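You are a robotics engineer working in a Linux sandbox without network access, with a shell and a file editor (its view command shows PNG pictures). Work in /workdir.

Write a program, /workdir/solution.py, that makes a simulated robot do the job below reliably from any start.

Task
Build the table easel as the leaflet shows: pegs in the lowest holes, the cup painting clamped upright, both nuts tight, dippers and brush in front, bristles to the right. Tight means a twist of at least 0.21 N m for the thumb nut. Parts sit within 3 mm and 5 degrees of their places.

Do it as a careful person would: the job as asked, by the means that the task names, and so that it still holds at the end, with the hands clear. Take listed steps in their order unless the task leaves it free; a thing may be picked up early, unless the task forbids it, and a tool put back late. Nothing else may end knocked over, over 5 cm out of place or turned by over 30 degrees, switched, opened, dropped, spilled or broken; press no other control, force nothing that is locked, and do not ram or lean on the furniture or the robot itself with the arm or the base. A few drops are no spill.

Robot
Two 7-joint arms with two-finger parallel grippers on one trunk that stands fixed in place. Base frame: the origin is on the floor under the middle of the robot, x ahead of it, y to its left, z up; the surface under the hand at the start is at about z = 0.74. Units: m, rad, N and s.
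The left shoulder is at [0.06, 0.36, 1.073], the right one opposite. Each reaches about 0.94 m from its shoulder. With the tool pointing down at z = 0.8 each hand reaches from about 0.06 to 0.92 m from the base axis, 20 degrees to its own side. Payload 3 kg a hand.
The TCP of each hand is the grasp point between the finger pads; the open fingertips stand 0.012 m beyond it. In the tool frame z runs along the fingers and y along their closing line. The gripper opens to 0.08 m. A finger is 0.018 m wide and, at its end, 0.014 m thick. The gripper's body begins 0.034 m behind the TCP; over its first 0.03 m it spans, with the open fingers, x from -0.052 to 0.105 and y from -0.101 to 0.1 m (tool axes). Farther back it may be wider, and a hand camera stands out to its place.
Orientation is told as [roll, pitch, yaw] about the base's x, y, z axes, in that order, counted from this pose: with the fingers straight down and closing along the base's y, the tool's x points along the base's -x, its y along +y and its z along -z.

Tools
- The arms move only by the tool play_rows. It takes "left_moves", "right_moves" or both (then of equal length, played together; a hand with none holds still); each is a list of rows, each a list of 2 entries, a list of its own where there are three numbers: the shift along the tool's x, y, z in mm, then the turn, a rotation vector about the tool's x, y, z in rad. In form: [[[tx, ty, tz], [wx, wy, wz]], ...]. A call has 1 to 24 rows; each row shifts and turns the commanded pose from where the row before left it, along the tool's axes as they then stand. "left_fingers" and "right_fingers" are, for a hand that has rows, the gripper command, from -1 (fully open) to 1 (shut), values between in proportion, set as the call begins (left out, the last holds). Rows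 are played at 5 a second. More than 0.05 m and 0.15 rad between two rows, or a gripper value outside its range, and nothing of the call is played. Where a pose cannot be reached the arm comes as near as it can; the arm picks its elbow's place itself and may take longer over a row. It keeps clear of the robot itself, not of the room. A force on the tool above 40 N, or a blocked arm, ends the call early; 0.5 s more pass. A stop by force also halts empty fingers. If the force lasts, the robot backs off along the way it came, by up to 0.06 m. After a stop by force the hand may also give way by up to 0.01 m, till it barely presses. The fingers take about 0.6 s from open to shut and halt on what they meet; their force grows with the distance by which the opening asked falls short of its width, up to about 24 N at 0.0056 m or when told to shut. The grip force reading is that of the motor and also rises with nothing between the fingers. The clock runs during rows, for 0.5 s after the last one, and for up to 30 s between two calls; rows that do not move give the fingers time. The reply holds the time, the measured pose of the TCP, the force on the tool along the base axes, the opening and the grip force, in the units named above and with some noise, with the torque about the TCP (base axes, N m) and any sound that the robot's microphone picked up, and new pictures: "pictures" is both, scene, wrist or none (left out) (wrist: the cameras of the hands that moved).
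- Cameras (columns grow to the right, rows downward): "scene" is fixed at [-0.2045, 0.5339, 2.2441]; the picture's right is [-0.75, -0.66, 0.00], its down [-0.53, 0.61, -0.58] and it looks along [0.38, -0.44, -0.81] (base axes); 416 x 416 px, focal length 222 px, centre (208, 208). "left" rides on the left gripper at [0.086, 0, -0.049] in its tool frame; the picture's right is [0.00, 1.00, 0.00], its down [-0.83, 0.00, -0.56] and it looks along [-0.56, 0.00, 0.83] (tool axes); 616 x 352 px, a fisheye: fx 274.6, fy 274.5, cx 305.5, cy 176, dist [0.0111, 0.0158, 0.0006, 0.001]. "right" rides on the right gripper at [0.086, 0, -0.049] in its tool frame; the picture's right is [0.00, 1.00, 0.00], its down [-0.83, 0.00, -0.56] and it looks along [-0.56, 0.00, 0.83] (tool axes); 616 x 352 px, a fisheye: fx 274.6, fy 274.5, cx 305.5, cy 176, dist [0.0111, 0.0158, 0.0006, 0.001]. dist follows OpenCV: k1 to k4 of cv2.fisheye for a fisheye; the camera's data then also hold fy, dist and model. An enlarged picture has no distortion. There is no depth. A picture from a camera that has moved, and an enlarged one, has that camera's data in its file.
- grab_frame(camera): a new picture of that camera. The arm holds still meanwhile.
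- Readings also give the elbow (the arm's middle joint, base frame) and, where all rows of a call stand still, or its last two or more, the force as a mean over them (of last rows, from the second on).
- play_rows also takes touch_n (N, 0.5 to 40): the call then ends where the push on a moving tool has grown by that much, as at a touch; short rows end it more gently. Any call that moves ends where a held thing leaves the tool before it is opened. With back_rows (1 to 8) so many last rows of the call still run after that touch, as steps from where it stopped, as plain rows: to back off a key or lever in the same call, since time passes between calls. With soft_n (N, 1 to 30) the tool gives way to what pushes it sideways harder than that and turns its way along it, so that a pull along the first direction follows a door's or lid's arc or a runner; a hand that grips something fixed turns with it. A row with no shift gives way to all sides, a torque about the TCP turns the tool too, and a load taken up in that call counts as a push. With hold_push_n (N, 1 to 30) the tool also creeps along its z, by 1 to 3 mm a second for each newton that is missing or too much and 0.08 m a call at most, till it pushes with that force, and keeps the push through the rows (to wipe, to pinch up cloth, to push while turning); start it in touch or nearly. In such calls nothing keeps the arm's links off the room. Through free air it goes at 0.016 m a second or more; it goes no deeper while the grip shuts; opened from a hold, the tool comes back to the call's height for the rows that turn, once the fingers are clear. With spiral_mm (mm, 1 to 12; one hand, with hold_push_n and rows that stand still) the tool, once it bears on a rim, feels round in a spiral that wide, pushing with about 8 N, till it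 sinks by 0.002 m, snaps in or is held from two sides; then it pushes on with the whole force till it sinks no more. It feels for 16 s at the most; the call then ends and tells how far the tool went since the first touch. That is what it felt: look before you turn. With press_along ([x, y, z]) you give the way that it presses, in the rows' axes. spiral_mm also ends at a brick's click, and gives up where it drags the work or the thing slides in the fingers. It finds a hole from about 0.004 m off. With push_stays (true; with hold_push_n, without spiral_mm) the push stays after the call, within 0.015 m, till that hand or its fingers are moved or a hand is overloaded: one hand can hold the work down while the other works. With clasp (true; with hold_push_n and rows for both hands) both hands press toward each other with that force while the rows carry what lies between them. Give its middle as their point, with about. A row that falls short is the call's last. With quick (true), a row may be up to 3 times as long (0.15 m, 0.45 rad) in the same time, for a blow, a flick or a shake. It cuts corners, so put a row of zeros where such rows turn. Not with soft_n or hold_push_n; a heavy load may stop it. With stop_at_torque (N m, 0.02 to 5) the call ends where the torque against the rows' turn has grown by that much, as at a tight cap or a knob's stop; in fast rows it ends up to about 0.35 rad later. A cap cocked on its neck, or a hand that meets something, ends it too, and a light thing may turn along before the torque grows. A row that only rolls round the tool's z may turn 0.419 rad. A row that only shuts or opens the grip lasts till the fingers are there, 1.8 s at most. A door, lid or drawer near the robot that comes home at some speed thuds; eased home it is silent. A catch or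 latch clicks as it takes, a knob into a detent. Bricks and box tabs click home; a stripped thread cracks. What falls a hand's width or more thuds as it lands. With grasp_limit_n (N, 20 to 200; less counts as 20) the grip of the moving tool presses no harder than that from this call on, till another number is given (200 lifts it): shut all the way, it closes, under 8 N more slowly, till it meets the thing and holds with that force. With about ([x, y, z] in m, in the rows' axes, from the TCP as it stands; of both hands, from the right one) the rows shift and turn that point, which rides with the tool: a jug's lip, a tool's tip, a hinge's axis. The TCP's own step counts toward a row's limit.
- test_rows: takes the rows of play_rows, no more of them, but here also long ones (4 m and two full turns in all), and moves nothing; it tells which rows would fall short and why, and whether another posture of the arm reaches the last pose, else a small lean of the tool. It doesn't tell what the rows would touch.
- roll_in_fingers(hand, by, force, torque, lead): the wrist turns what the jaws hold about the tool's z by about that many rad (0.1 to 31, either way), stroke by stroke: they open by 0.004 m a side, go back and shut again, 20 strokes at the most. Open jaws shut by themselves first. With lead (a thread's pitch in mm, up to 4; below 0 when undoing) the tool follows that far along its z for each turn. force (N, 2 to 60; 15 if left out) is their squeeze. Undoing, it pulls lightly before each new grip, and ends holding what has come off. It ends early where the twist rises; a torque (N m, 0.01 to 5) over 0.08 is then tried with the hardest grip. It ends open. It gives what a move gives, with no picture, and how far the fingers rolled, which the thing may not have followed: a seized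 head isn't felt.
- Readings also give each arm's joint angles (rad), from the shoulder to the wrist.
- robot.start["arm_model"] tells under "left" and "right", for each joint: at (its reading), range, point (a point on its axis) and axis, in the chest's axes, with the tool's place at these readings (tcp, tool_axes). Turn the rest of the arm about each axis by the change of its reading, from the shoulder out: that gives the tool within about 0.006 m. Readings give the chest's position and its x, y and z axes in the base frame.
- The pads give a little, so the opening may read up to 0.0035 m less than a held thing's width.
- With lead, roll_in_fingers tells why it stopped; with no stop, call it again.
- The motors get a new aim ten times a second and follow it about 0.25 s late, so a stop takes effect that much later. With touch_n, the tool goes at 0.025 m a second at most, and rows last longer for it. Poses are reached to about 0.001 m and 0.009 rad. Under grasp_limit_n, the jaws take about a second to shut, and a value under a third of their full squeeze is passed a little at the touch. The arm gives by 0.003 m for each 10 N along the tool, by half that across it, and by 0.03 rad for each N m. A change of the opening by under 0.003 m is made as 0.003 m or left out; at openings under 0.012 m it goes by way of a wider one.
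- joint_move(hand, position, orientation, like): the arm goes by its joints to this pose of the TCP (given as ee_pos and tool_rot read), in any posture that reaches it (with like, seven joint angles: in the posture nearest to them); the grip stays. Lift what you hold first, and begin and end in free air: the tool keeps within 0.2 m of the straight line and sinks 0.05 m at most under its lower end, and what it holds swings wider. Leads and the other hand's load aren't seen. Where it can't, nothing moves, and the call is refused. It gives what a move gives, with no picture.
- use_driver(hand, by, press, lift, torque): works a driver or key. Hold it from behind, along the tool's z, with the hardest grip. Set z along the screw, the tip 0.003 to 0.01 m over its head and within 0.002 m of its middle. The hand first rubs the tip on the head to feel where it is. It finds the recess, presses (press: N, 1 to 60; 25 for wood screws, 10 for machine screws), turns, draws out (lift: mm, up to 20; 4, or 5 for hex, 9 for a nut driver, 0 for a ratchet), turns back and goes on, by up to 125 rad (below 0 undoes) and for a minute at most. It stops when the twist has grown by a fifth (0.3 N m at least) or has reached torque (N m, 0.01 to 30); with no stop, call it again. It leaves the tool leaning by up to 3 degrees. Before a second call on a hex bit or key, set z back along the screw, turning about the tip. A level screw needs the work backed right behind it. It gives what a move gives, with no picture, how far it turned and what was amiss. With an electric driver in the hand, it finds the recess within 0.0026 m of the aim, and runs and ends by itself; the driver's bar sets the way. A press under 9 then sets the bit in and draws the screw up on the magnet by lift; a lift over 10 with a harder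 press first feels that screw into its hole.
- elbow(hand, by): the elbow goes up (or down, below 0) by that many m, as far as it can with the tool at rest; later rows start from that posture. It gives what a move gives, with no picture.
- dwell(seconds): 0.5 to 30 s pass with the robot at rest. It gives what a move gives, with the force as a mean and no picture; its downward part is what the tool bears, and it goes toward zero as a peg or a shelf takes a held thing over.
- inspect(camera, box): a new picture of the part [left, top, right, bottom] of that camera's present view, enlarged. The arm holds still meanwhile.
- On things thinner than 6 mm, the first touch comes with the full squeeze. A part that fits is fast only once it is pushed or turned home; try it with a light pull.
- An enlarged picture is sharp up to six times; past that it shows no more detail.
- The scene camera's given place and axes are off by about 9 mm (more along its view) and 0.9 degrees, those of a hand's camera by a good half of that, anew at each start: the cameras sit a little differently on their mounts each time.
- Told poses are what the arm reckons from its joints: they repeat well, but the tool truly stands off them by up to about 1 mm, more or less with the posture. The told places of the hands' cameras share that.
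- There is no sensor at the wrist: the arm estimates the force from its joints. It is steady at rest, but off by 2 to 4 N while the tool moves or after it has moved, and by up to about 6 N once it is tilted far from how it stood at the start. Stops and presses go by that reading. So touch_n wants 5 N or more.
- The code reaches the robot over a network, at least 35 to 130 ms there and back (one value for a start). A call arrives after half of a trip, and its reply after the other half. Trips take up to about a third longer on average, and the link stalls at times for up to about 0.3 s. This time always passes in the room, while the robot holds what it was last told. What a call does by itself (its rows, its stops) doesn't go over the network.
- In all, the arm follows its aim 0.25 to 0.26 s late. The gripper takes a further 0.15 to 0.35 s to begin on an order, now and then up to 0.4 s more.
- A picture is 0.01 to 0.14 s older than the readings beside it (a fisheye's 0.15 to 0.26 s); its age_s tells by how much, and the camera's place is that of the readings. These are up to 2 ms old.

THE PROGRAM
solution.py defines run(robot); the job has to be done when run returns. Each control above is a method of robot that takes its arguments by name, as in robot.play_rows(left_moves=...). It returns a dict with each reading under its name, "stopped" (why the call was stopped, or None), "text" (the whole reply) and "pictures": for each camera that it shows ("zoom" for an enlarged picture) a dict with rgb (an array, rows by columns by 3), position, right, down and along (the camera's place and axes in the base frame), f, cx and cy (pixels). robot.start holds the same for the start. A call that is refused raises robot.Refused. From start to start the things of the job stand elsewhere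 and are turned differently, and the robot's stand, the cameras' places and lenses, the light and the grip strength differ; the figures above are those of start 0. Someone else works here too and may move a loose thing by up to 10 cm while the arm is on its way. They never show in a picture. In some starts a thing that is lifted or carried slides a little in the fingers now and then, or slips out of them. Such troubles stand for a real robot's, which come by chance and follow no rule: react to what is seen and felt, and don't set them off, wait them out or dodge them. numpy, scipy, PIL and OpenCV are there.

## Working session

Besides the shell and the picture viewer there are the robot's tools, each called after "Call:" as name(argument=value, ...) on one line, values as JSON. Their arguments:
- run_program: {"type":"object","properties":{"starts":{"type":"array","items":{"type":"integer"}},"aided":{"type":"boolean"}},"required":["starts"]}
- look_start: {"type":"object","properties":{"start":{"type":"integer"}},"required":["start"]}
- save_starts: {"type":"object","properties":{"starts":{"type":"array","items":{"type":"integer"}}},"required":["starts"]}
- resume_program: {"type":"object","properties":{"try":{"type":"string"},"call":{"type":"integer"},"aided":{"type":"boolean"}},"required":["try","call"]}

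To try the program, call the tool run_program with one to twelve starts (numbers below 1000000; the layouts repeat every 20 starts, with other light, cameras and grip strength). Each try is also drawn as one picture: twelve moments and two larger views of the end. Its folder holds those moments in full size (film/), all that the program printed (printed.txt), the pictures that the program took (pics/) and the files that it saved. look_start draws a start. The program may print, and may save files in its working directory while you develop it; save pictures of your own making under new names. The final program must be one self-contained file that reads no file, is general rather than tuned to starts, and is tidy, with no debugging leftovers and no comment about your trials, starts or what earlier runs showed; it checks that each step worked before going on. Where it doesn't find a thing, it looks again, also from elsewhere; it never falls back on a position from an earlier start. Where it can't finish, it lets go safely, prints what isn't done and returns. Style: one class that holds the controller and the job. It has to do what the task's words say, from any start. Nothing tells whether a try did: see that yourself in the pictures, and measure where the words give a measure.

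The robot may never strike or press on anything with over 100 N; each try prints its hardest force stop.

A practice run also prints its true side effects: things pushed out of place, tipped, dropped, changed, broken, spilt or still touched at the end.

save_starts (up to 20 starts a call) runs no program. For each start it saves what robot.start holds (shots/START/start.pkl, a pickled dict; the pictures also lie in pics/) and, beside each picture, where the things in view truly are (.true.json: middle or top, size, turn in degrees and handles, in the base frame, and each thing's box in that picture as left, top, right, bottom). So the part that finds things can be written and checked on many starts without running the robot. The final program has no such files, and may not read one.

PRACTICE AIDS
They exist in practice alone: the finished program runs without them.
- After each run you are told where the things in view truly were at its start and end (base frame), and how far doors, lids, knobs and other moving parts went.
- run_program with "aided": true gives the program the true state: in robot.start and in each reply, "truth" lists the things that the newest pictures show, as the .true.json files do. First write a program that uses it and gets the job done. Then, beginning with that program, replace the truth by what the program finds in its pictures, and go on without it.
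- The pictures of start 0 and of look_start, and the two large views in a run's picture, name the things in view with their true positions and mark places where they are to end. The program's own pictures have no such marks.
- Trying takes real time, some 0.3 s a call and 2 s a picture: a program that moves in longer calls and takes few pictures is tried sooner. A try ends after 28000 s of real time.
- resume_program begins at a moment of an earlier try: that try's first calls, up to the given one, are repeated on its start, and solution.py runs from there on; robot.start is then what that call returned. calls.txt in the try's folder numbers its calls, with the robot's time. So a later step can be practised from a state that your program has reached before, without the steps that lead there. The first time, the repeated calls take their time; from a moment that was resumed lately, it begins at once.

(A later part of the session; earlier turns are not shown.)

```bash
cd /workdir; awk '/DROP left upright/,/DROP left nut/' runs/058_start146/log.txt | grep -v -E "fit v|gap" | cut -c1-230 | head -90
```

```text
[101] DROP left upright [848.85 329.08 812.91] [ 0.27 -0.23 -3.73] tray [-55.47 659.44  60.91] [ 0.27 -0.23 -0.27]
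[102]    fingers left 34.0 34.0 0.0 F [ 0.  -1.5 -2.8]
[105]    fingers left 40 40.0 0.1 F [ 0.  -1.6 -2.7]
[105] !!! Trying again: the left upright slipped out of the fingers.
[105] === STATE trouble robot time 209.1 real 353
[105] SEEK left upright [848.56 329.1  812.61] [ 0.28 -0.11 -3.85]
[106]    went [(848, 328, 1013), (758, 329, 1026)] left tcp [ 758.  329. 1025.] tw 47 lean 0.01 elbow [ 259.  350. 1332.] side -1 q [ 0.05  0.4  -0.01  1.7  -0.01  0.85  0.04] t 210.7 dq 0.01
[107]    fingers left 80.0 80.0 0.0 F [ 1.  -2.4  0. ]
[109]    went [(758, 329, 1025), (772, 329, 1012)] left tcp [ 772.  329. 1011.] tw 47 lean 0.01 elbow [ 273.  349. 1320.] side -1 q [ 0.05  0.46 -0.01  1.64 -0.01  0.85  0.04] t 213.4 dq 0.01
[111]    went [(772, 329, 1011), (793, 235, 988)] left tcp [793. 235. 988.] tw 120 lean 0.42 elbow [ 303.  285. 1278.] side -3 q [ 0.33  0.64 -0.1   1.42 -0.45  1.    1.52] t 216.4 dq 0.01
[113]    went [(793, 235, 988), (810, 395, 1012)] left tcp [ 809.  395. 1011.] tw -20 lean 0.17 elbow [ 317.  388. 1272.] side 4 q [-0.13  0.66  0.06  1.29  0.15  1.12 -1.19] t 221.1 dq 0.03
[114]    obs left upright [847.63 329.26 752.98] [ 0.07 -0.14 -3.77]
[114]    obs left upright [847.16 328.74 752.35] [-0.01  0.18 -4.04]
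[114]    obs left upright [847.63 328.79 752.38] [ 0.04  0.05 -3.96]
[114]    obs left upright [846.78 329.04 968.26] [-179.94    0.1    -3.58]
[114]    obs left upright [847.47 328.53 967.51] [179.98   0.3   -3.93]
[114]    obs left upright [847.57 328.71 967.41] [-179.97    0.16   -3.87]
[114]    sought left upright loose [847.63 328.79 752.38] [ 0.04  0.05 -3.96]
[114] TAKE left upright left 2.0 [847.79 328.65 952.38] [  0.04 -34.95  -3.98] opening 40
[116]    went [(809, 395, 1011), (746, 333, 997)] left tcp [816. 330. 997.] tw 43 lean 0.03 elbow [ 284.  354. 1310.] side 1 q [ 0.02  0.5   0.03  1.8   0.06  0.23 -0.1 ] t 226.6 dq 0.03
[117]    obs left upright [848.97 329.42 752.29] [ 0.1  -0.31 -4.16]
[118]    play left {'left_fingers': 0.0} to [830.54 330.35 976.76] err [-0.24 -0.45  0.04] [ 5.15  3.66 -0.29] F [ 0.8 -0.5  0.1] w 40.0
[119]    play left {'touch_n': 7} to [847.84 329.13 952.28] err [-0.74 -0.53  0.42] [ 5.15  3.66 -0.29] F [-0.2 -2.3 -1.8] w 40.0
[120]    fingers left 0 24.0 38.2 F [-0.2 -2.3 -1.6]
[121]    play left {} to [847.84 329.13 982.28] err [-0.44 -0.63  0.82] [ 5.15  3.66 -0.29] F [ 0.6  0.  -0.6] w 24.0
[121] PUT left upright
[123]    went [(847, 328, 983), (655, 95, 1120)] left tcp [ 656.   95. 1008.] tw -97 lean 0.39 elbow [ 313.  286. 1265.] side 3 q [ 0.28  0.69  0.02  1.22  0.39  1.69 -2.43] t 240.1 dq 0.04
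[124]    play left {} to [654.61  95.11 992.92] err [ 1.19 -0.01 -0.22] [-0.7   3.18  2.94] F [-2.1  0.9 -1.4] w 24.0
[126]    went [(767, -170, 1020), (654, -93, 1038)] right tcp [ 654.  -93. 1038.] tw 24 lean 0.18 elbow [ 222. -300. 1350.] side -2 q [ 0.33  0.3   0.06  1.77  0.19  1.01 -1.28] t 244.3 dq 0.04
[127]    obs left upright [654.06  94.67 792.66] [  -0.09   -0.05 -153.39]
[127]    obs foot [666.75  -9.04 751.83] [ 0.34  0.05 26.94]
[130]    went [(508, -159, 1038), (466, -8, 870)] right tcp [588.  95. 850.] tw -86 lean 0.49 elbow [ 137.  -84. 1230.] side 122 q [ 1.51  0.88 -0.81  1.96 -0.09  0.08  1.13] t 254.2 dq 1.09
[131]    obs left upright [655.06  94.96 792.5 ] [  -0.05    0.07 -153.33]
[131]    obs foot [667.33  -8.99 751.8 ] [ 0.29  0.01 26.83]
[131]    INHAND left upright [-0.43  0.02  0.28 -0.   -0.07  0.09]
[132]    play left {} to [655.01  95.52 990.79] err [1.49 0.38 0.01] [-1.81  1.49  4.56] F [-0.5  0.3 -1.3] w 24.0
[133]    slide left {} by [-2.13  0.23 -4.  ] left [-0.03 -0.07 -0.  ] F [-0.2  1.2 -1.8] w 24.0
[134]    slide left {'touch_n': 6} by [-0.05 -0.03 -9.  ] left [ 0.05  0.27 -0.3 ] F [-2.9  0.6  0. ] w 24.0
[135]    >> play_rows stopped in row 23 (left hand): the force on the tool changed by as much as was asked; the commanded pose now lies on the row's line, as far along as the tool got
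[135]    STOP stopped in row 23 (left hand): the force on the tool changed by as much as was asked; the commanded pose now lies on the row's line, as far along as the tool got
[135]    slide left {'touch_n': 26} by [  0.28   0.22 -36.3 ] left [ -1.42   0.12 -14.7 ] F [-1.9 -0.7  0.1] w 24.0
[136]    fingers left 40 40.0 0.1 F [-2.3  0.5 -2.2]
[137]    slide left {} by [-2.15 -0.62 51.3 ] left [-0.85 -0.32  0.4 ] F [-1.1 -0.2 -0.6] w 40.0
[139]    went [(653, 96, 1070), (654, 185, 1007)] left tcp [ 654.  184. 1007.] tw -32 lean 0.19 elbow [ 214.  322. 1358.] side -2 q [ 0.24  0.25  0.01  1.92  0.23  0.93 -1.46] t 271.7 dq 0.01
[140]    fingers left 80.0 80.0 0.1 F [ 1.4 -0.4 -1.1]
[141]    obs left upright [653.96  95.97 755.8 ] [-0.56  0.32 26.97]
[141]    obs foot [667.79  -9.18 751.85] [-0.05  0.1  26.9 ]
[141]   off seat [ 0.23  0.03  0.1  -0.51  0.22  0.07]
[141] === STATE left upright robot time 272.9 real 444
[141] TAKE left nut right 1.9 [ 699.19 -222.31  768.  ] [ 0. -0. 15.] opening 40
[143]    went [(467, -9, 870), (699, -222, 823)] right tcp [ 699. -223.  822.] tw -42 lean 0.00 elbow [ 312. -305. 1273.] side 1 q [ 0.22  0.66 -0.01  1.8   0.01  0.69 -0.06] t 279.2 dq 0.01
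[144]    obs left nut [ 699.19 -222.31  752.  ] [ 0.  0. 15.]
[144] !!! Trying again: the left nut is not where it was.
[144] === STATE trouble robot time 279.2 real 453
[144] SEEK left nut [ 699.19 -222.31  752.  ] [ 0.  0. 15.]
[145]    went [(699, -223, 822), (667, -230, 1045)] right tcp [ 667. -230. 1045.] tw -42 lean 0.01 elbow [ 269. -314. 1320.] side 0 q [ 0.22  0.46 -0.01  1.45 -0.01  1.56 -0.05] t 281.4 dq 0.01
[146]    detect [0.69 0.68 0.36 0.33 0.32 0.31]
[146]    detect [0.67 0.64 0.35 0.34 0.34 0.31]
[146] found left nut [ 712.12 -288.18  752.  ] [0. 0. 0.]
[146]    sought left nut loose [ 712.12 -288.18  752.  ] [0. 0. 0.]
[146] TAKE left nut right 2.1 [ 712.12 -288.18  768.  ] [ -0.  -0. -30.] opening 40
[147]    went [(667, -230, 1045), (712, -288, 823)] right tcp [ 712. -288.  823.] tw -81 lean 0.00 elbow [ 318. -330. 1271.] side 2 q [ 0.12  0.66 -0.01  1.78  0.01  0.71  0.63] t 284.2 dq 0.01
[148]    obs left nut [ 711.99 -288.05  752.01] [ -0.27   0.16 -30.  ]
[149]    play right {'right_fingers': 0.0} to [ 712.21 -287.93  798.01] err [-0.21 -0.47  0.19] [-2.41  2.33 -0.47] F [1.2 1.1 0.3] w 39.6
[150]    play right {'touch_n': 7} to [ 712.07 -288.01  768.01] err [ 0.23 -0.09  0.59] [-2.41  2.33 -0.47] F [1.4 1.8 0.4] w 39.6
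[151]    fingers right 0 27.2 38.0 F [1.  1.1 0.9]
[152]    play right {} to [ 712.07 -288.01  798.01] err [-0.17 -0.29 -0.21] [ 1.59 -6.67 -0.4 ] F [1.5 1.1 0.2] w 27.2
[152] PUT left nut
[153]    went [(654, 185, 1007), (410, 403, 1123)] left tcp [ 410.  404. 1123.] tw 38 lean 0.00 elbow [ -65.  344. 1375.] side -0 q [-0.13 -0.65  0.    2.54  0.    1.25 -0.13] t 294.1 dq 0.0
[154] DROP left nut [ 685.89 -290.62  862.31] [ -0.24  -0.07 -29.98] tray [-180.74   31.04  110.31] [ -0.24  -0.07 -26.51]
```

```bash
cd /workdir; awk '/STATE foot/,/DROP left nut/' runs/058_start147/log.txt | grep -v -E "head pan|gap|fit v" | cut -c1-230 | tail -62
```

```text
[94]    went [(618, -296, 909), (618, -295, 910)] right tcp [ 618. -296.  909.] tw 14 lean 0.59 elbow [ 213. -360. 1361.] side 16 q [-0.05  0.23  0.09  2.29  1.28  0.59 -2.1 ] t 182.0 dq 0.01
[95]    obs right upright [762.6  -43.22 790.79] [ 0.28 -0.31 31.11]
[95]    obs foot [679.66  22.02 751.91] [-0.   -0.02 30.9 ]
[95]    INHAND right upright [ 0.13  0.44  1.47 -0.17 -0.16  0.16]
[96]    play left {} to [760.68 -46.53 991.94] err [0.32 0.03 0.56] [-6.09 -5.02 -0.2 ] F [-0.1  3.1 -0.7] w 24.0
[97]    slide left {} by [-0.67 -1.4  -4.57] left [ 0.33 -0.4   0.33] F [ 0.5  3.3 -0.1] w 24.0
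[98]    slide left {'touch_n': 6} by [ 0.33 -0.4  -8.67] left [-0.17  0.6  -0.27] F [-0.1  3.4  4.5] w 24.0
[99]    slide left {'touch_n': 26} by [  0.26   0.68 -36.27] left [ -0.24   0.58 -15.37] F [-4.9  5.2 21.8] w 24.0
[100]    slide left {} by [-0.   -0.    6.75] left [ 0.1  -0.2   6.75] F [-3.9  3.4 12.8] w 24.0
[101]    slide left {} by [-0.   -0.    4.05] left [ 0.1  -0.2   4.05] F [-3.1  2.2  6.8] w 24.0
[102]    slide left {} by [-0.   -0.    2.25] left [-0.2   0.1   2.25] F [-2.6  3.   3. ] w 24.0
[103]    fingers left 40 39.9 0.0 F [-2.2  2.  -1.1]
[104]    slide left {} by [-1.72  0.35 50.63] left [ 0.48 -0.35  2.53] F [0.  3.1 0.7] w 39.9
[106]    went [(759, -47, 1070), (410, 403, 1123)] left tcp [ 410.  403. 1123.] tw 38 lean 0.00 elbow [ -66.  345. 1374.] side 0 q [-0.12 -0.65  0.    2.55 -0.    1.24 -0.12] t 204.7 dq 0.0
[107]    went [(618, -295, 910), (762, -136, 1006)] right tcp [ 762. -136. 1006.] tw 30 lean 0.18 elbow [ 305. -298. 1280.] side -3 q [ 0.23  0.63  0.05  1.35  0.17  1.12 -1.36] t 207.2 dq 0.01
[108]    obs right upright [761.17 -44.63 755.66] [ 0.29 -0.28 31.42]
[108]    obs foot [679.72  22.36 751.75] [ 0.12 -0.12 30.96]
[108]   off seat [ 0.39  0.66  0.06  0.17 -0.16  0.47]
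[108] === STATE right upright robot time 207.2 real 335
[108] TAKE left upright left 1.9 [881.61 372.74 956.  ] [ -0.   -40.     0.42] opening 40
[109]    went [(410, 403, 1124), (846, 372, 998)] left tcp [847. 372. 998.] tw 44 lean 0.01 elbow [ 303.  368. 1291.] side 4 q [-0.04  0.58  0.03  1.71 -0.02  0.16  0.  ] t 210.5 dq 0.04
[110]    fingers left 80.0 80.10000000000001 0.1 F [-1.3  2.7  0. ]
[111]    obs left upright [884.39 371.12 756.1 ] [ 0.06 -0.3   0.94]
[112]    play left {'left_fingers': 0.0} to [863.95 370.55 978.98] err [-0.55 -0.05 -0.08] [ 1.25 -0.26  1.69] F [-0.4  2.2  0.5] w 39.9
[113]    play left {'touch_n': 7} to [883.35 370.89 956.1 ] err [-0.45 -0.19  0.4 ] [ 1.6  -0.26  0.92] F [-2.1  3.1 -0.4] w 39.9
[114]    fingers left 0 24.0 26.6 F [-2.2  3.1 -0.5]
[115]    play left {} to [883.35 370.89 992.1 ] err [-0.45 -0.29 -0.7 ] [ 1.6  -1.26  0.92] F [-0.6  3.4 -2. ] w 24.0
[115] PUT left upright
[117]    went [(723, 369, 1170), (659, 126, 1008)] left tcp [ 658.  126. 1007.] tw -98 lean 0.45 elbow [ 321.  309. 1263.] side 9 q [ 0.17  0.69  0.08  1.23  0.42  1.73 -2.4 ] t 226.2 dq 0.01
[118]    play left {} to [658.52 125.66 992.64] err [0.58 0.24 0.36] [-5.2   0.44  0.59] F [-0.9 -0.9 -0.7] w 24.0
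[120]    went [(762, -136, 1020), (708, -56, 1038)] right tcp [ 708.  -56. 1038.] tw 37 lean 0.18 elbow [ 277. -273. 1301.] side -1 q [ 0.37  0.54  0.04  1.4   0.18  1.18 -1.49] t 229.8 dq 0.01
[121]    obs left upright [657.73 124.59 792.79] [   0.25    0.22 -148.83]
[121]    obs foot [680.04  24.08 751.86] [ 0.13 -0.11 30.94]
[124]    went [(563, -124, 1038), (474, 18, 870)] right tcp [592. 125. 851.] tw -88 lean 0.51 elbow [ 151.  -87. 1227.] side 102 q [ 1.45  0.88 -0.75  1.84 -0.27  0.17  1.29] t 240.0 dq 0.78
[125]    obs left upright [657.71 127.36 791.56] [  -0.43    0.54 -149.3 ]
[125]    obs foot [680.94  22.58 752.1 ] [ 0.15 -0.08 30.89]
[125]    INHAND left upright [-0.67 -0.45  1.79  0.07  0.23 -0.03]
[126]    play left {} to [661.72 126.36 991.95] err [-0.12 -0.06  0.45] [ 1.82 -2.91  1.85] F [-1.7 -0.5 -2.4] w 24.0
[127]    slide left {} by [ 0.64  0.34 -4.46] left [0.04 0.14 0.04] F [-1.3 -1.6 -1.3] w 24.0
[128]    slide left {'touch_n': 6} by [ 0.04  0.16 -8.96] left [0.04 0.06 0.54] F [-1.1 -2.7 -1.1] w 24.0
[129]    >> play_rows stopped in row 22 (left hand): the force on the tool changed by as much as was asked; the commanded pose now lies on the row's line, as far along as the tool got
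[129]    STOP stopped in row 22 (left hand): the force on the tool changed by as much as was asked; the commanded pose now lies on the row's line, as far along as the tool got
[129]    slide left {'touch_n': 26} by [ -0.22   0.19 -35.45] left [ -1.22   1.09 -13.75] F [-0.1 -2.9  0.7] w 24.0
[130]    fingers left 40 39.9 0.0 F [-1.4 -2.7  0. ]
[131]    slide left {} by [-1.84 -0.01 52.25] left [-0.74 -0.31 -0.15] F [-0.5 -2.7  0.9] w 39.9
[132]    went [(661, 127, 1009), (660, 215, 1007)] left tcp [ 660.  215. 1008.] tw -35 lean 0.18 elbow [ 215.  330. 1359.] side -2 q [ 0.18  0.25  0.01  1.92  0.22  0.94 -1.5 ] t 255.4 dq 0.01
[133]    fingers left 80.0 80.10000000000001 0.0 F [-0.8 -0.9 -1. ]
[134]    obs left upright [660.77 125.61 756.15] [-0.23  0.29 30.39]
[134]    obs foot [681.12  22.19 752.14] [ 0.02  0.03 30.66]
[134]   off seat [ 0.23 -0.65 -0.01 -0.25  0.26 -0.27]
[134] === STATE left upright robot time 256.6 real 404
[134] TAKE left nut right 2.2 [ 702.67 -266.16  769.76] [ -0. -15. -15.] opening 40
[136]    went [(541, 78, 870), (689, -262, 823)] right tcp [ 689. -263.  823.] tw -70 lean 0.11 elbow [ 294. -306. 1295.] side 9 q [ 0.27  0.57 -0.11  2.05 -0.18  0.29  0.61] t 261.6 dq 0.02
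[137]    obs left nut [ 704.32 -268.08  752.05] [ -0.03   0.47 -15.  ]
[138]    play right {'right_fingers': 0.0} to [ 695.45 -265.68  798.87] err [0.05 0.98 0.23] [ 2.57 -0.12  0.08] F [ 1.  -0.5  1.5] w 39.9
[139]    play right {'touch_n': 7} to [ 702.72 -267.64  769.83] err [-1.22  0.74  0.37] [ 2.57 -0.12  0.08] F [2.  1.  1.2] w 39.9
[140]    fingers right 0 26.700000000000003 25.4 F [1.8 0.9 1. ]
[141]    play right {} to [ 702.72 -267.64  799.83] err [-0.32  0.54  0.27] [ 2.57 -0.12  0.08] F [ 0.5 -0.5 -1.1] w 26.7
[141] PUT left nut
[142]    went [(660, 215, 1008), (410, 403, 1123)] left tcp [ 410.  403. 1123.] tw 38 lean 0.00 elbow [ -65.  344. 1375.] side -1 q [-0.13 -0.65  0.    2.55  0.    1.25 -0.13] t 271.6 dq 0.01
[143]    went [(702, -267, 800), (710, -204, 843)] right tcp [ 710. -204.  844.] tw -65 lean 0.10 elbow [ 295. -290. 1289.] side 6 q [ 0.32  0.59 -0.08  1.93 -0.14  0.39  0.47] t 272.7 dq 0.01
[143] DROP left nut [ 712.85 -204.89  825.55] [-0.73  0.64 -4.99] tray [-183.02   83.63   73.55] [-0.73  0.64 -5.42]
```

```bash
cd /workdir; cat src/35_arm.py; for f in runs/04[0-7]_*/log.txt runs/05[4-8]_*/log.txt; do awk -v f=$f '/went/ { if ($NF+0>0.3) print f, $0 }' $f; done | cut -c1-250 | sed 's/runs\///; s/\/log.txt//' | head -90
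```

```text
# ---------------------------------------------------------------- the arm and its room

HANDS = ('left', 'right')
OTHER = {'left': 'right', 'right': 'left'}
DOWN = spin(Y, 180)
OPEN = 80.0
HAND_BLOCKS = np.array([box(-21, 21, -102, 102, -60, -34), box(-30, 30, -102, 102, -106, -60),
                        box(-52, -20, -17, 17, -82, -46), box(20, 85, -6, 6, -100, -66),
                        box(-45, 45, -35, 35, -170, -105), box(-30, 30, -95, 95, -150, -106)])
CAMERA_MOUNT, CAMERA_BLOCKS = shift(90, 0, -65.5) @ spin(Y, -34), np.array([box(-13, 13, -13, 13, -13, 13)])
WRIST_BLOCKS = np.array([box(-48, 48, -48, 48, -90, 54), box(46, 140, -56, 56, -54, 54)])
FOREARM_BLOCKS = np.array([box(-70, 70, -70, 70, 100, 440), box(-66, 66, 25, 142, -66, 210)])


def finger_blocks(opening):
    return np.array([box(-half, half, side * opening / 2, side * (opening / 2 + thick), z0, z1) for side in (1, -1)
                     for half, thick, z0, z1 in ((9, 14, -8, 12), (10.5, 22, -20, -8), (10.5, 27, -34, -20))])


def frames(origins, x_axes, z_axes):
    poses = np.tile(np.eye(4), (len(origins), 1, 1))
    poses[:, :3] = np.stack([x_axes, np.cross(z_axes, x_axes), z_axes, origins], 2)
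    return poses


def posture(arm, positions, directions):
    """How the arm stands, elbow up, with the tool at these positions and pointing in these directions."""
    flange = positions - 207 * directions
    side = unit(np.cross(Z, flange - arm.shoulder))
    back = unit(np.cross(side, directions))
    wrist = flange + 88 * back
    span = np.linalg.norm(wrist - arm.shoulder, axis=1, keepdims=True)
    out = (wrist - arm.shoulder) / span
    ahead = (span ** 2 + 327 ** 2 - 393 ** 2) / (2 * span)
    elbow = arm.shoulder + ahead * out + np.sqrt(np.maximum(327 ** 2 - ahead ** 2, 0)) * np.cross(out, side)
    forearm = unit(wrist - elbow)
    bend = np.degrees(np.arctan2(-(forearm * back).sum(1), (forearm * directions).sum(1))) - 12
    return Record(side=side, back=back, span=span[:, 0], bend=bend, lean=np.abs((directions * side).sum(1)),
                  wrist=frames(flange, back, directions), forearm=frames(wrist, unit(np.cross(side, forearm)), -forearm))


def twist(arm, tools):
    """The last joint's angle in degrees, counted from the middle of its range."""
    back = posture(arm, tools[:, :3, 3], tools[:, :3, 2]).back
    turn = np.arctan2((back * tools[:, :3, 1]).sum(1), (back * tools[:, :3, 0]).sum(1))
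    return wrapped(np.degrees(turn) - arm.middle)


def strain(arm, tools):
    """How awkward tool poses are for the arm: 0 at ease, 1 at the limit."""
    stance = posture(arm, tools[:, :3, 3], tools[:, :3, 2])
    return np.max([(stance.span - 660) / 48, (330 - stance.span) / 60, (10 - stance.bend) / 30,
                   (stance.bend - 120) / 30, (stance.lean - 0.3) / 0.45, (np.abs(twist(arm, tools)) - 125) / 30,
                   (0.6 + tools[:, 2, 2]) / 0.4, np.zeros(len(tools))], 0)


def forward(arm, joints):
    """For rows of joint angles: the tool poses, and how each joint moves them (by 300 mm and rad)."""
    poses, lines = np.tile(np.eye(4), (len(joints), 1, 1)), []
    for point, axis, change in zip(arm.points, arm.axes, (joints - arm.joints).T):
        lines.append((poses[:, :3, :3] @ point + poses[:, :3, 3], poses[:, :3, :3] @ axis))
        turn = np.tile(np.eye(4), (len(joints), 1, 1))
        turn[:, :3, :3] = Rotation.from_rotvec(np.outer(change, axis)).as_matrix()
        poses = poses @ frame(point) @ turn @ frame(-point)
    poses = poses @ arm.first
    return poses, np.stack([np.hstack([np.cross(axis, poses[:, :3, 3] - point) / 300, axis]) for point, axis in lines], 2)


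def joints_for(arm, tools):
    """The joint angles, elbow up, that put the tool at each of the poses."""
    out = tools[:, :3, 3] - 207 * tools[:, :3, 2] - arm.shoulder
    joints = np.tile([0, 0.3, 0, 1.9, 0, 1.0, 0], (len(tools), 1))
    joints[:, 0] = np.arctan2(out[:, 1], out[:, 0]) * np.sign(arm.axes[0, 2])
    joints[:, 6] = np.radians(twist(arm, tools) + arm.middle) * arm.sense
    for _ in range(25):
        poses, gains = forward(arm, joints)
        turn = Rotation.from_matrix(tools[:, :3, :3] @ poses[:, :3, :3].swapaxes(1, 2)).as_rotvec()
        upright = -joints * (0, 0, 0.5, 0, 0.15, 0, 0)
        error = np.hstack([(tools - poses)[:, :3, 3] / 300, turn]) - (gains @ upright[..., None])[..., 0]
        change = upright + (np.linalg.pinv(gains) @ error[..., None])[..., 0]
        joints += change / np.maximum(1, np.abs(change).max(1, keepdims=True) / 0.3)
    return joints


def glide(start, end, step):
    """Poses from start to end, which differ in position only."""
    return np.linspace(start, end, int(np.linalg.norm(end - start) / step) + 2)


def rows_through(start, legs):
    """Rows for play_rows that lead from start through legs of (pose, longest step)."""
    rows = []
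    for end, step in legs:
        turn = as_six(inverse(start) @ end)[3:]
        count = int(max(np.linalg.norm((end - start)[:3, 3]) / step, np.linalg.norm(turn) / 0.145)) + 1
        stride = start[:3, :3].T @ (end - start)[:3, 3] / count
        rows += [[Rotation.from_rotvec(-turn * k / count).apply(stride).tolist(), (turn / count).tolist()]
                 for k in range(count)]
        start = end
    return rows


def solids(poses, blocks, margin=0.0):
    """Blocks placed at poses: for each its centre, its three axes and its half sizes."""
    poses = np.reshape(poses, (-1, 1, 4, 4))
    placed = np.empty((len(poses), len(blocks), 5, 3))
    placed[:, :, 1:4] = poses[..., :3, :3].swapaxes(-1, -2)
    placed[:, :, 0] = np.einsum('pbij,bi->pbj', placed[:, :, 1:4], blocks.mean(1)) + poses[..., :3, 3]
    placed[:, :, 4] = (blocks[:, 1] - blocks[:, 0]) / 2 + margin
    return placed


def arm_solids(arm, tools, margin=0.0):
    stance, inward = posture(arm, tools[:, :3, 3], tools[:, :3, 2]), np.diag([1, -np.sign(arm.middle), 1, 1])
    return np.hstack([solids(tools, HAND_BLOCKS, margin), solids(tools @ CAMERA_MOUNT, CAMERA_BLOCKS, margin),
                      solids(stance.wrist, WRIST_BLOCKS, margin), solids(stance.forearm @ inward, FOREARM_BLOCKS, margin)])


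def clearance(moving, fixed, plenty=40.0):
    """For each set of moving solids, the least gap to the fixed ones (negative where they overlap)."""
    def half_extent(items, axes):
        return np.einsum('nai,ni->na', np.abs(axes @ items[:, 1:4].swapaxes(1, 2)), items[:, 4])

    flat = moving.reshape(-1, 5, 3)
    apart = np.abs(flat[:, None, 0] - fixed[:, 0]) - half_extent(flat, np.eye(3))[:, None] - half_extent(fixed, np.eye(3))
    i, j = np.nonzero(apart.max(2) < plenty)
    a, b = flat[i], fixed[j]
    axes = np.hstack([a[:, 1:4], b[:, 1:4], unit(np.cross(a[:, 1:4, None], b[:, None, 1:4]) + 1e-6).reshape(-1, 9, 3)])
    gaps = np.abs(np.einsum('nai,ni->na', axes, b[:, 0] - a[:, 0])) - half_extent(a, axes) - half_extent(b, axes)
    least = np.full(len(flat), float(plenty))
    np.minimum.at(least, i, gaps.max(1))
    return least.reshape(moving.shape[:2]).min(1)
040_start44 [224]    went [(410, 403, 1124), (411, 93, 936)] left tcp [466.  50. 935.] tw 86 lean 0.49 elbow [  32.  181. 1345.] side -139 q [-0.94 -0.52  1.61  2.62 -0.64 -0.05  1.47] t 430.9 dq 1.62
040_start44 [519]    went [(598, 16, 826), (561, 56, 936)] left tcp [619.  20. 935.] tw 110 lean 0.70 elbow [ 165.  166. 1314.] side -67 q [ 1.33  0.54 -0.74  2.   -0.84  0.56  1.92] t 1229.5 dq 0.61
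040_start46 [111]    went [(549, -65, 1006), (584, -256, 920)] right tcp [ 740. -226.  822.] tw -60 lean 0.11 elbow [ 321. -316. 1265.] side -16 q [ 0.17  0.69 -0.01  1.89 -0.49  0.17  0.69] t 216.8 dq 0.31
040_start46 [133]    went [(623, -88, 802), (614, -87, 870)] right tcp [614. -87. 841.] tw -76 lean 0.34 elbow [ 247. -230. 1307.] side 8 q [ 0.73  0.53 -0.36  2.09 -1.44  0.12  1.94] t 248.1 dq 1.49
040_start46 [218]    went [(410, 403, 1123), (555, 153, 920)] left tcp [619. 126. 915.] tw 6 lean 0.47 elbow [ 262.  411. 1324.] side 97 q [-0.59  0.53  1.03  2.28  0.81  0.05 -1.6 ] t 403.6 dq 0.94
040_start46 [508]    went [(611, -312, 820), (468, -79, 826)] right tcp [600.  11. 825.] tw 4 lean 0.29 elbow [ 272. -231. 1286.] side -36 q [ 0.53  0.61  0.06  1.96 -0.91  0.37 -0.1 ] t 1310.4 dq 0.36
040_start46 [528]    went [(611, -132, 957), (563, -22, 936)] right tcp [621.  17. 937.] tw -82 lean 0.55 elbow [ 133. -122. 1285.] side 122 q [ 1.56  0.71 -1.03  2.09 -0.51  0.07  1.42] t 1339.8 dq 0.91
040_start47 [258]    went [(620, 60, 1025), (631, 10, 935)] left tcp [631.  10. 934.] tw 90 lean 0.66 elbow [ 192.  193. 1321.] side -31 q [ 1.1   0.48 -0.52  1.99 -1.3   0.48  2.07] t 457.2 dq 0.39
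040_start47 [268]    went [(702, -109, 996), (634, 11, 1020)] right tcp [634.  10. 938.] tw -61 lean 0.30 elbow [ 235. -241. 1322.] side -14 q [ 0.67  0.45 -0.18  1.92 -1.77  0.13  1.98] t 480.0 dq 2.17
040_start47 [518]    went [(707, -135, 959), (577, -26, 970)] right tcp [635.  12. 937.] tw -61 lean 0.30 elbow [ 247. -262. 1322.] side -38 q [ 0.46  0.45  0.05  1.93 -1.77  0.21  1.93] t 1362.4 dq 2.14
040_start48 [101]    went [(700, -41, 1038), (469, 15, 1020)] right tcp [587. 124. 850.] tw -71 lean 0.35 elbow [ 261. -189. 1265.] side -37 q [ 0.7   0.69  0.    1.77 -1.48  0.28  1.82] t 205.5 dq 1.38
040_start48 [215]    went [(410, 404, 1123), (420, 88, 936)] left tcp [476.  45. 935.] tw 85 lean 0.48 elbow [  49.  186. 1349.] side -124 q [-1.02 -0.48  1.66  2.57 -0.77 -0.02  1.56] t 414.8 dq 1.68
040_start50 [98]    went [(697, -48, 1038), (466, 11, 1020)] right tcp [583. 118. 850.] tw -71 lean 0.36 elbow [ 259. -192. 1270.] side -38 q [ 0.7   0.67  0.    1.79 -1.51  0.28  1.85] t 187.9 dq 1.45
040_start50 [220]    went [(410, 404, 1124), (410, 80, 936)] left tcp [466.  36. 936.] tw 87 lean 0.50 elbow [  33.  181. 1345.] side -136 q [-0.95 -0.52  1.65  2.59 -0.62 -0.01  1.48] t 398.1 dq 1.66
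040_start50 [264]    went [(680, -121, 1079), (618, 9, 1020)] right tcp [618.   8. 940.] tw -52 lean 0.12 elbow [ 205. -207. 1322.] side 40 q [ 1.02  0.47 -0.56  2.16 -0.62 -0.22  0.83] t 476.3 dq 0.89
040_start50 [284]    went [(660, -60, 1023), (560, -30, 1020)] right tcp [620.   9. 937.] tw -52 lean 0.14 elbow [ 264. -298. 1321.] side -69 q [ 0.17  0.47  0.34  1.94 -2.06  0.15  1.97] t 516.7 dq 2.43
040_start51 [102]    went [(642, -81, 1037), (541, 67, 920)] right tcp [594. 113. 849.] tw -70 lean 0.35 elbow [ 255. -182. 1266.] side -23 q [ 0.78  0.69 -0.11  1.78 -1.45  0.22  1.82] t 204.1 dq 1.41
040_start51 [217]    went [(410, 403, 1123), (426, 77, 935)] left tcp [481.  35. 935.] tw 86 lean 0.49 elbow [  50.  180. 1345.] side -126 q [-1.05 -0.5   1.7   2.54 -0.72  0.    1.54] t 407.1 dq 1.73
040_start52 [115]    went [(668, -81, 982), (551, 121, 870)] right tcp [601. 170. 851.] tw -73 lean 0.37 elbow [ 179.  -92. 1216.] side 80 q [ 1.31  0.9  -0.61  1.74 -0.14  0.05  0.92] t 226.8 dq 0.39
040_start54 [94]    went [(672, -92, 1006), (580, 82, 920)] right tcp [634. 128. 850.] tw -11 lean 0.43 elbow [ 288. -196. 1241.] side 11 q [ 0.58  0.78  0.16  1.64  1.13  0.33 -1.68] t 183.4 dq 0.33
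040_start54 [97]    went [(634, 128, 850), (474, 77, 849)] right tcp [585. 192. 849.] tw -92 lean 0.53 elbow [ 184.  -94. 1217.] side 52 q [ 1.28  0.89 -0.52  1.6  -0.56  0.36  1.51] t 191.5 dq 0.31
040_start55 [96]    went [(706, -36, 1037), (474, 21, 1020)] right tcp [592. 129. 850.] tw -72 lean 0.37 elbow [ 263. -187. 1261.] side -38 q [ 0.7   0.7   0.01  1.75 -1.45  0.3   1.78] t 190.7 dq 1.28
040_start55 [257]    went [(667, -45, 1023), (629, 22, 1020)] right tcp [629.  22. 940.] tw -51 lean 0.12 elbow [ 212. -203. 1316.] side 38 q [ 0.97  0.5  -0.45  2.13 -0.37 -0.21  0.57] t 485.1 dq 0.56
040_start55 [516]    went [(736, -102, 958), (573, -14, 1020)] right tcp [630.  25. 939.] tw -51 lean 0.11 elbow [ 243. -235. 1313.] side -6 q [ 0.7   0.5  -0.27  1.91 -1.52 -0.09  1.6 ] t 1228.0 dq 1.69
040_start57 [99]    went [(646, -82, 1038), (544, 68, 920)] right tcp [596. 114. 850.] tw -70 lean 0.35 elbow [ 253. -180. 1265.] side -20 q [ 0.79  0.69 -0.13  1.77 -1.43  0.21  1.81] t 203.1 dq 1.37
040_start57 [213]    went [(410, 404, 1123), (428, 79, 935)] left tcp [484.  37. 936.] tw 86 lean 0.49 elbow [  52.  179. 1345.] side -126 q [-1.06 -0.5   1.7   2.54 -0.74 -0.01  1.55] t 408.3 dq 1.73
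040_start58 [96]    went [(682, -39, 1036), (452, 16, 1020)] right tcp [567. 126. 848.] tw -73 lean 0.38 elbow [ 257. -192. 1272.] side -44 q [ 0.69  0.66  0.05  1.81 -1.54  0.33  1.89] t 198.8 dq 1.48
040_start58 [279]    went [(640, -52, 1020), (604, 16, 1020)] right tcp [604.  16. 938.] tw -52 lean 0.12 elbow [ 197. -202. 1324.] side 45 q [ 1.06  0.46 -0.53  2.22 -0.39 -0.26  0.61] t 534.6 dq 0.67
040_start58 [299]    went [(644, -51, 1021), (606, 17, 1020)] right tcp [605.  18. 939.] tw -52 lean 0.11 elbow [ 199. -203. 1323.] side 43 q [ 1.05  0.47 -0.55  2.2  -0.49 -0.26  0.69] t 573.6 dq 0.76
042_start119 [107]    went [(662, -130, 980), (547, 69, 870)] right tcp [599. 116. 850.] tw -70 lean 0.35 elbow [ 161.  -89. 1225.] side 110 q [ 1.38  0.87 -0.63  1.9   0.42 -0.07  0.39] t 193.2 dq 0.5
042_start119 [548]    went [(743, -119, 957), (579, -30, 1020)] right tcp [637.   8. 940.] tw -50 lean 0.08 elbow [ 233. -220. 1312.] side 20 q [ 0.85  0.51 -0.47  1.99 -1.19 -0.21  1.3 ] t 1233.6 dq 1.33
042_start120 [213]    went [(410, 403, 1123), (410, 403, 820), (476, 106, 937)] left tcp [476. 105. 937.] tw 80 lean 0.44 elbow [  32.  182. 1345.] side -151 q [-0.94 -0.53  1.58  2.75 -0.27 -0.17  1.07] t 401.7 dq 1.57
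042_start120 [256]    went [(604, 117, 1024), (628, 69, 935)] left tcp [628.  69. 935.] tw 106 lean 0.74 elbow [ 180.  192. 1327.] side -48 q [ 1.19  0.46 -0.64  2.05 -1.09  0.62  2.07] t 476.8 dq 0.52
042_start121 [134]    went [(628, -69, 804), (619, -69, 870)] right tcp [619. -70. 842.] tw -79 lean 0.36 elbow [ 250. -230. 1304.] side 0 q [ 0.7   0.54 -0.28  2.06 -1.3   0.18  1.84] t 248.8 dq 1.06
042_start121 [483]    went [(612, -294, 820), (477, -65, 827)] right tcp [608.  27. 827.] tw 2 lean 0.30 elbow [ 272. -219. 1278.] side -31 q [ 0.57  0.64  0.04  1.9  -0.84  0.4  -0.12] t 1152.1 dq 0.32
042_start122 [506]    went [(644, -352, 794), (553, -101, 920)] right tcp [614. -68. 825.] tw 32 lean 0.11 elbow [ 265. -244. 1299.] side -2 q [ 0.56  0.55 -0.13  2.15 -0.51  0.04 -0.86] t 1281.5 dq 0.38
042_start123 [269]    went [(703, -110, 995), (635, 9, 1020)] right tcp [634.   9. 937.] tw -61 lean 0.29 elbow [ 236. -241. 1321.] side -14 q [ 0.67  0.46 -0.19  1.92 -1.77  0.12  2.  ] t 518.8 dq 2.17
042_start123 [514]    went [(674, -105, 995), (577, -27, 970)] right tcp [636.  10. 937.] tw -62 lean 0.30 elbow [ 246. -259. 1322.] side -35 q [ 0.5   0.45  0.01  1.93 -1.77  0.2   1.95] t 1306.6 dq 2.15
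042_start129 [115]    went [(680, -82, 1006), (574, 100, 970)] right tcp [626. 146. 850.] tw -13 lean 0.41 elbow [ 289. -194. 1236.] side 3 q [ 0.56  0.8   0.21  1.62  1.06  0.28 -1.61] t 214.9 dq 0.33
042_start130 [501]    went [(724, -117, 956), (561, -25, 1020)] right tcp [619.  13. 938.] tw -53 lean 0.14 elbow [ 243. -256. 1322.] side -24 q [ 0.56  0.45 -0.1   1.94 -1.68 -0.01  1.73] t 1199.3 dq 1.93
042_start131 [105]    went [(562, -121, 1038), (541, 68, 870)] right tcp [592. 115. 850.] tw -71 lean 0.35 elbow [ 159.  -91. 1230.] side 108 q [ 1.39  0.86 -0.64  1.93  0.3  -0.08  0.5 ] t 210.8 dq 0.35
042_start132 [104]    went [(663, -96, 979), (546, 107, 870)] right tcp [597. 155. 849.] tw -73 lean 0.37 elbow [ 168.  -88. 1218.] side 93 q [ 1.36  0.9  -0.64  1.8   0.    0.02  0.8 ] t 209.9 dq 0.39
042_start133 [105]    went [(552, -130, 1038), (532, 57, 870)] right tcp [585. 102. 851.] tw -71 lean 0.35 elbow [ 154.  -93. 1236.] side 112 q [ 1.41  0.83 -0.62  1.98  0.45 -0.1   0.35] t 209.2 dq 0.41
042_start136 [119]    went [(657, -297, 870), (553, -137, 870)] right tcp [ 617. -108.  804.] tw -77 lean 0.30 elbow [ 273. -249. 1295.] side -11 q [ 0.53  0.57 -0.14  2.09 -0.93  0.25  1.38] t 236.9 dq 0.33
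042_start136 [504]    went [(596, -387, 794), (461, -111, 870)] right tcp [598. -28. 826.] tw 6 lean 0.28 elbow [ 268. -247. 1298.] side -35 q [ 0.48  0.56  0.04  2.04 -0.97  0.33 -0.07] t 1266.0 dq 0.37
042_start136 [528]    went [(611, -156, 958), (410, -403, 920), (560, -43, 936)] right tcp [620.  -6. 937.] tw -81 lean 0.54 elbow [ 130. -125. 1288.] side 128 q [ 1.58  0.7  -1.07  2.15 -0.54  0.02  1.44] t 1314.0 dq 0.95
046_start144 [104]    went [(644, -122, 981), (529, 79, 870)] right tcp [580. 126. 849.] tw -72 lean 0.37 elbow [ 150.  -88. 1229.] side 110 q [ 1.43  0.86 -0.67  1.94  0.21 -0.06  0.62] t 206.6 dq 0.33
046_start152 [101]    went [(605, -32, 1038), (487, 63, 970)] right tcp [601. 175. 850.] tw -74 lean 0.38 elbow [ 260. -160. 1237.] side -27 q [ 0.8   0.79 -0.05  1.61 -1.24  0.31  1.64] t 210.2 dq 0.69
046_start155 [104]    went [(657, -120, 980), (542, 81, 870)] right tcp [593. 128. 850.] tw -72 lean 0.36 elbow [ 161.  -90. 1227.] side 104 q [ 1.39  0.87 -0.65  1.9   0.15 -0.06  0.66] t 208.7 dq 0.31
047_start164 [102]    went [(646, -123, 979), (530, 77, 870)] right tcp [581. 124. 848.] tw -72 lean 0.36 elbow [ 153.  -90. 1231.] side 107 q [ 1.42  0.85 -0.65  1.94  0.22 -0.07  0.59] t 202.7 dq 0.31
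047_start164 [254]    went [(715, -87, 994), (623, 15, 1070)] right tcp [623.  15. 940.] tw -49 lean 0.05 elbow [ 222. -224. 1322.] side 20 q [ 0.81  0.46 -0.29  2.17 -0.33 -0.24  0.43] t 480.7 dq 0.46
047_start167 [277]    went [(653, -63, 1024), (632, 11, 1020)] right tcp [632.  11. 938.] tw -63 lean 0.31 elbow [ 232. -239. 1323.] side -12 q [ 0.69  0.45 -0.2   1.93 -1.76  0.15  2.01] t 501.0 dq 2.13
047_start167 [287]    went [(656, -62, 1024), (633, 11, 1020)] right tcp [633.  12. 938.] tw -62 lean 0.31 elbow [ 233. -239. 1322.] side -12 q [ 0.69  0.45 -0.2   1.93 -1.73  0.14  1.98] t 522.4 dq 2.1
047_start168 [105]    went [(560, -114, 1038), (538, 75, 870)] right tcp [590. 122. 850.] tw -72 lean 0.36 elbow [ 155.  -88. 1226.] side 110 q [ 1.41  0.87 -0.66  1.92  0.29 -0.06  0.54] t 203.5 dq 0.39
047_start169 [102]    went [(680, -83, 1006), (574, 98, 970)] right tcp [625. 144. 851.] tw -12 lean 0.42 elbow [ 289. -196. 1238.] side 2 q [ 0.56  0.79  0.22  1.63  1.06  0.29 -1.61] t 197.0 dq 0.32
047_start169 [510]    went [(689, -18, 995), (626, 83, 1020)] right tcp [626.  83. 940.] tw -52 lean 0.11 elbow [ 220. -190. 1302.] side 28 q [ 0.93  0.55 -0.33  2.01 -0.29 -0.16  0.48] t 1249.9 dq 0.35
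047_start170 [263]    went [(654, -59, 1022), (616, 10, 1020)] right tcp [615.  12. 940.] tw -53 lean 0.15 elbow [ 200. -197. 1319.] side 48 q [ 1.1   0.5  -0.66  2.13 -0.79 -0.23  1.02] t 469.4 dq 1.07
047_start170 [514]    went [(720, -116, 958), (558, -25, 1020)] right tcp [616.  13. 940.] tw -53 lean 0.14 elbow [ 242. -260. 1325.] side -27 q [ 0.53  0.43 -0.07  1.96 -1.68  0.01  1.71] t 1182.9 dq 1.95
047_start171 [100]    went [(694, -154, 1006), (514, -27, 920)] right tcp [642.  67. 849.] tw -7 lean 0.47 elbow [ 280. -209. 1261.] side 28 q [ 0.59  0.7   0.04  1.74  1.29  0.42 -1.84] t 205.1 dq 0.33
047_start177 [103]    went [(509, -45, 849), (473, 5, 850)] right tcp [593. 112. 850.] tw -87 lean 0.50 elbow [ 167. -102. 1242.] side 84 q [ 1.37  0.82 -0.7   1.87 -0.51  0.15  1.44] t 204.9 dq 0.59
047_start178 [266]    went [(641, -50, 1023), (604, 20, 1020)] right tcp [605.  19. 941.] tw -53 lean 0.13 elbow [ 195. -198. 1322.] side 48 q [ 1.11  0.48 -0.63  2.17 -0.64 -0.24  0.87] t 487.0 dq 0.92
057_start203 [184]    went [(663, 6, 1077), (410, -403, 920), (304, 61, 920)] right tcp [383. 199. 910.] tw -131 lean 0.65 elbow [ -59.  -84. 1199.] side 198 q [-0.9  -1.07  1.94  1.92  0.39  0.7   1.29] t 489.3 dq 2.21
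057_start203 [202]    went [(303, 61, 910), (574, 26, 850)] right tcp [630.  68. 850.] tw -23 lean 0.31 elbow [ 339. -306. 1235.] side -101 q [ 0.04  0.83  0.56  1.93 -0.45 -0.11 -0.27] t 517.1 dq 0.37
057_start203 [210]    went [(663, 8, 1077), (410, -403, 920), (412, 20, 920)] right tcp [459.  71. 888.] tw -78 lean 0.43 elbow [  52. -122. 1297.] side 140 q [ 1.9   0.65 -0.98  2.41  0.08 -0.16  0.82] t 536.2 dq 1.75
057_start203 [227]    went [(459, 71, 888), (574, 25, 870)] right tcp [629.  67. 849.] tw -23 lean 0.31 elbow [ 340. -308. 1232.] side -103 q [ 0.03  0.84  0.56  1.92 -0.53 -0.11 -0.2 ] t 562.4 dq 0.45
058_start141 [233]    went [(627, 403, 1044), (468, 235, 893)] left tcp [468. 234. 894.] tw 135 lean 0.43 elbow [  62.  187. 1350.] side -150 q [-1.08 -0.49  1.6   2.68  0.1   0.45  1.49] t 1130.5 dq 1.6
058_start146 [130]    went [(508, -159, 1038), (466, -8, 870)] right tcp [588.  95. 850.] tw -86 lean 0.49 elbow [ 137.  -84. 1230.] side 122 q [ 1.51  0.88 -0.81  1.96 -0.09  0.08  1.13] t 254.2 dq 1.09
058_start147 [124]    went [(563, -124, 1038), (474, 18, 870)] right tcp [592. 125. 851.] tw -88 lean 0.51 elbow [ 151.  -87. 1227.] side 102 q [ 1.45  0.88 -0.75  1.84 -0.27  0.17  1.29] t 240.0 dq 0.78
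058_start147 [359]    went [(713, -512, 790), (591, -77, 970)] right tcp [653. -44. 824.] tw -26 lean 0.24 elbow [ 292. -240. 1269.] side 16 q [ 0.42  0.67  0.17  1.84  1.76  0.08 -2.03] t 690.9 dq 2.02
058_start148 [134]    went [(583, 235, 920), (672, 511, 920)] left tcp [740. 529. 794.] tw -149 lean 0.13 elbow [ 315.  486. 1234.] side 49 q [-0.53  0.81  0.25  1.9  -0.3  -0.04 -3.25] t 287.0 dq 0.35
058_start148 [150]    went [(730, 451, 920), (707, 527, 803)] left tcp [708. 527. 802.] tw -149 lean 0.17 elbow [ 302.  493. 1247.] side 54 q [-0.56  0.76  0.19  2.02 -0.61 -0.22 -2.96] t 320.6 dq 0.43
```

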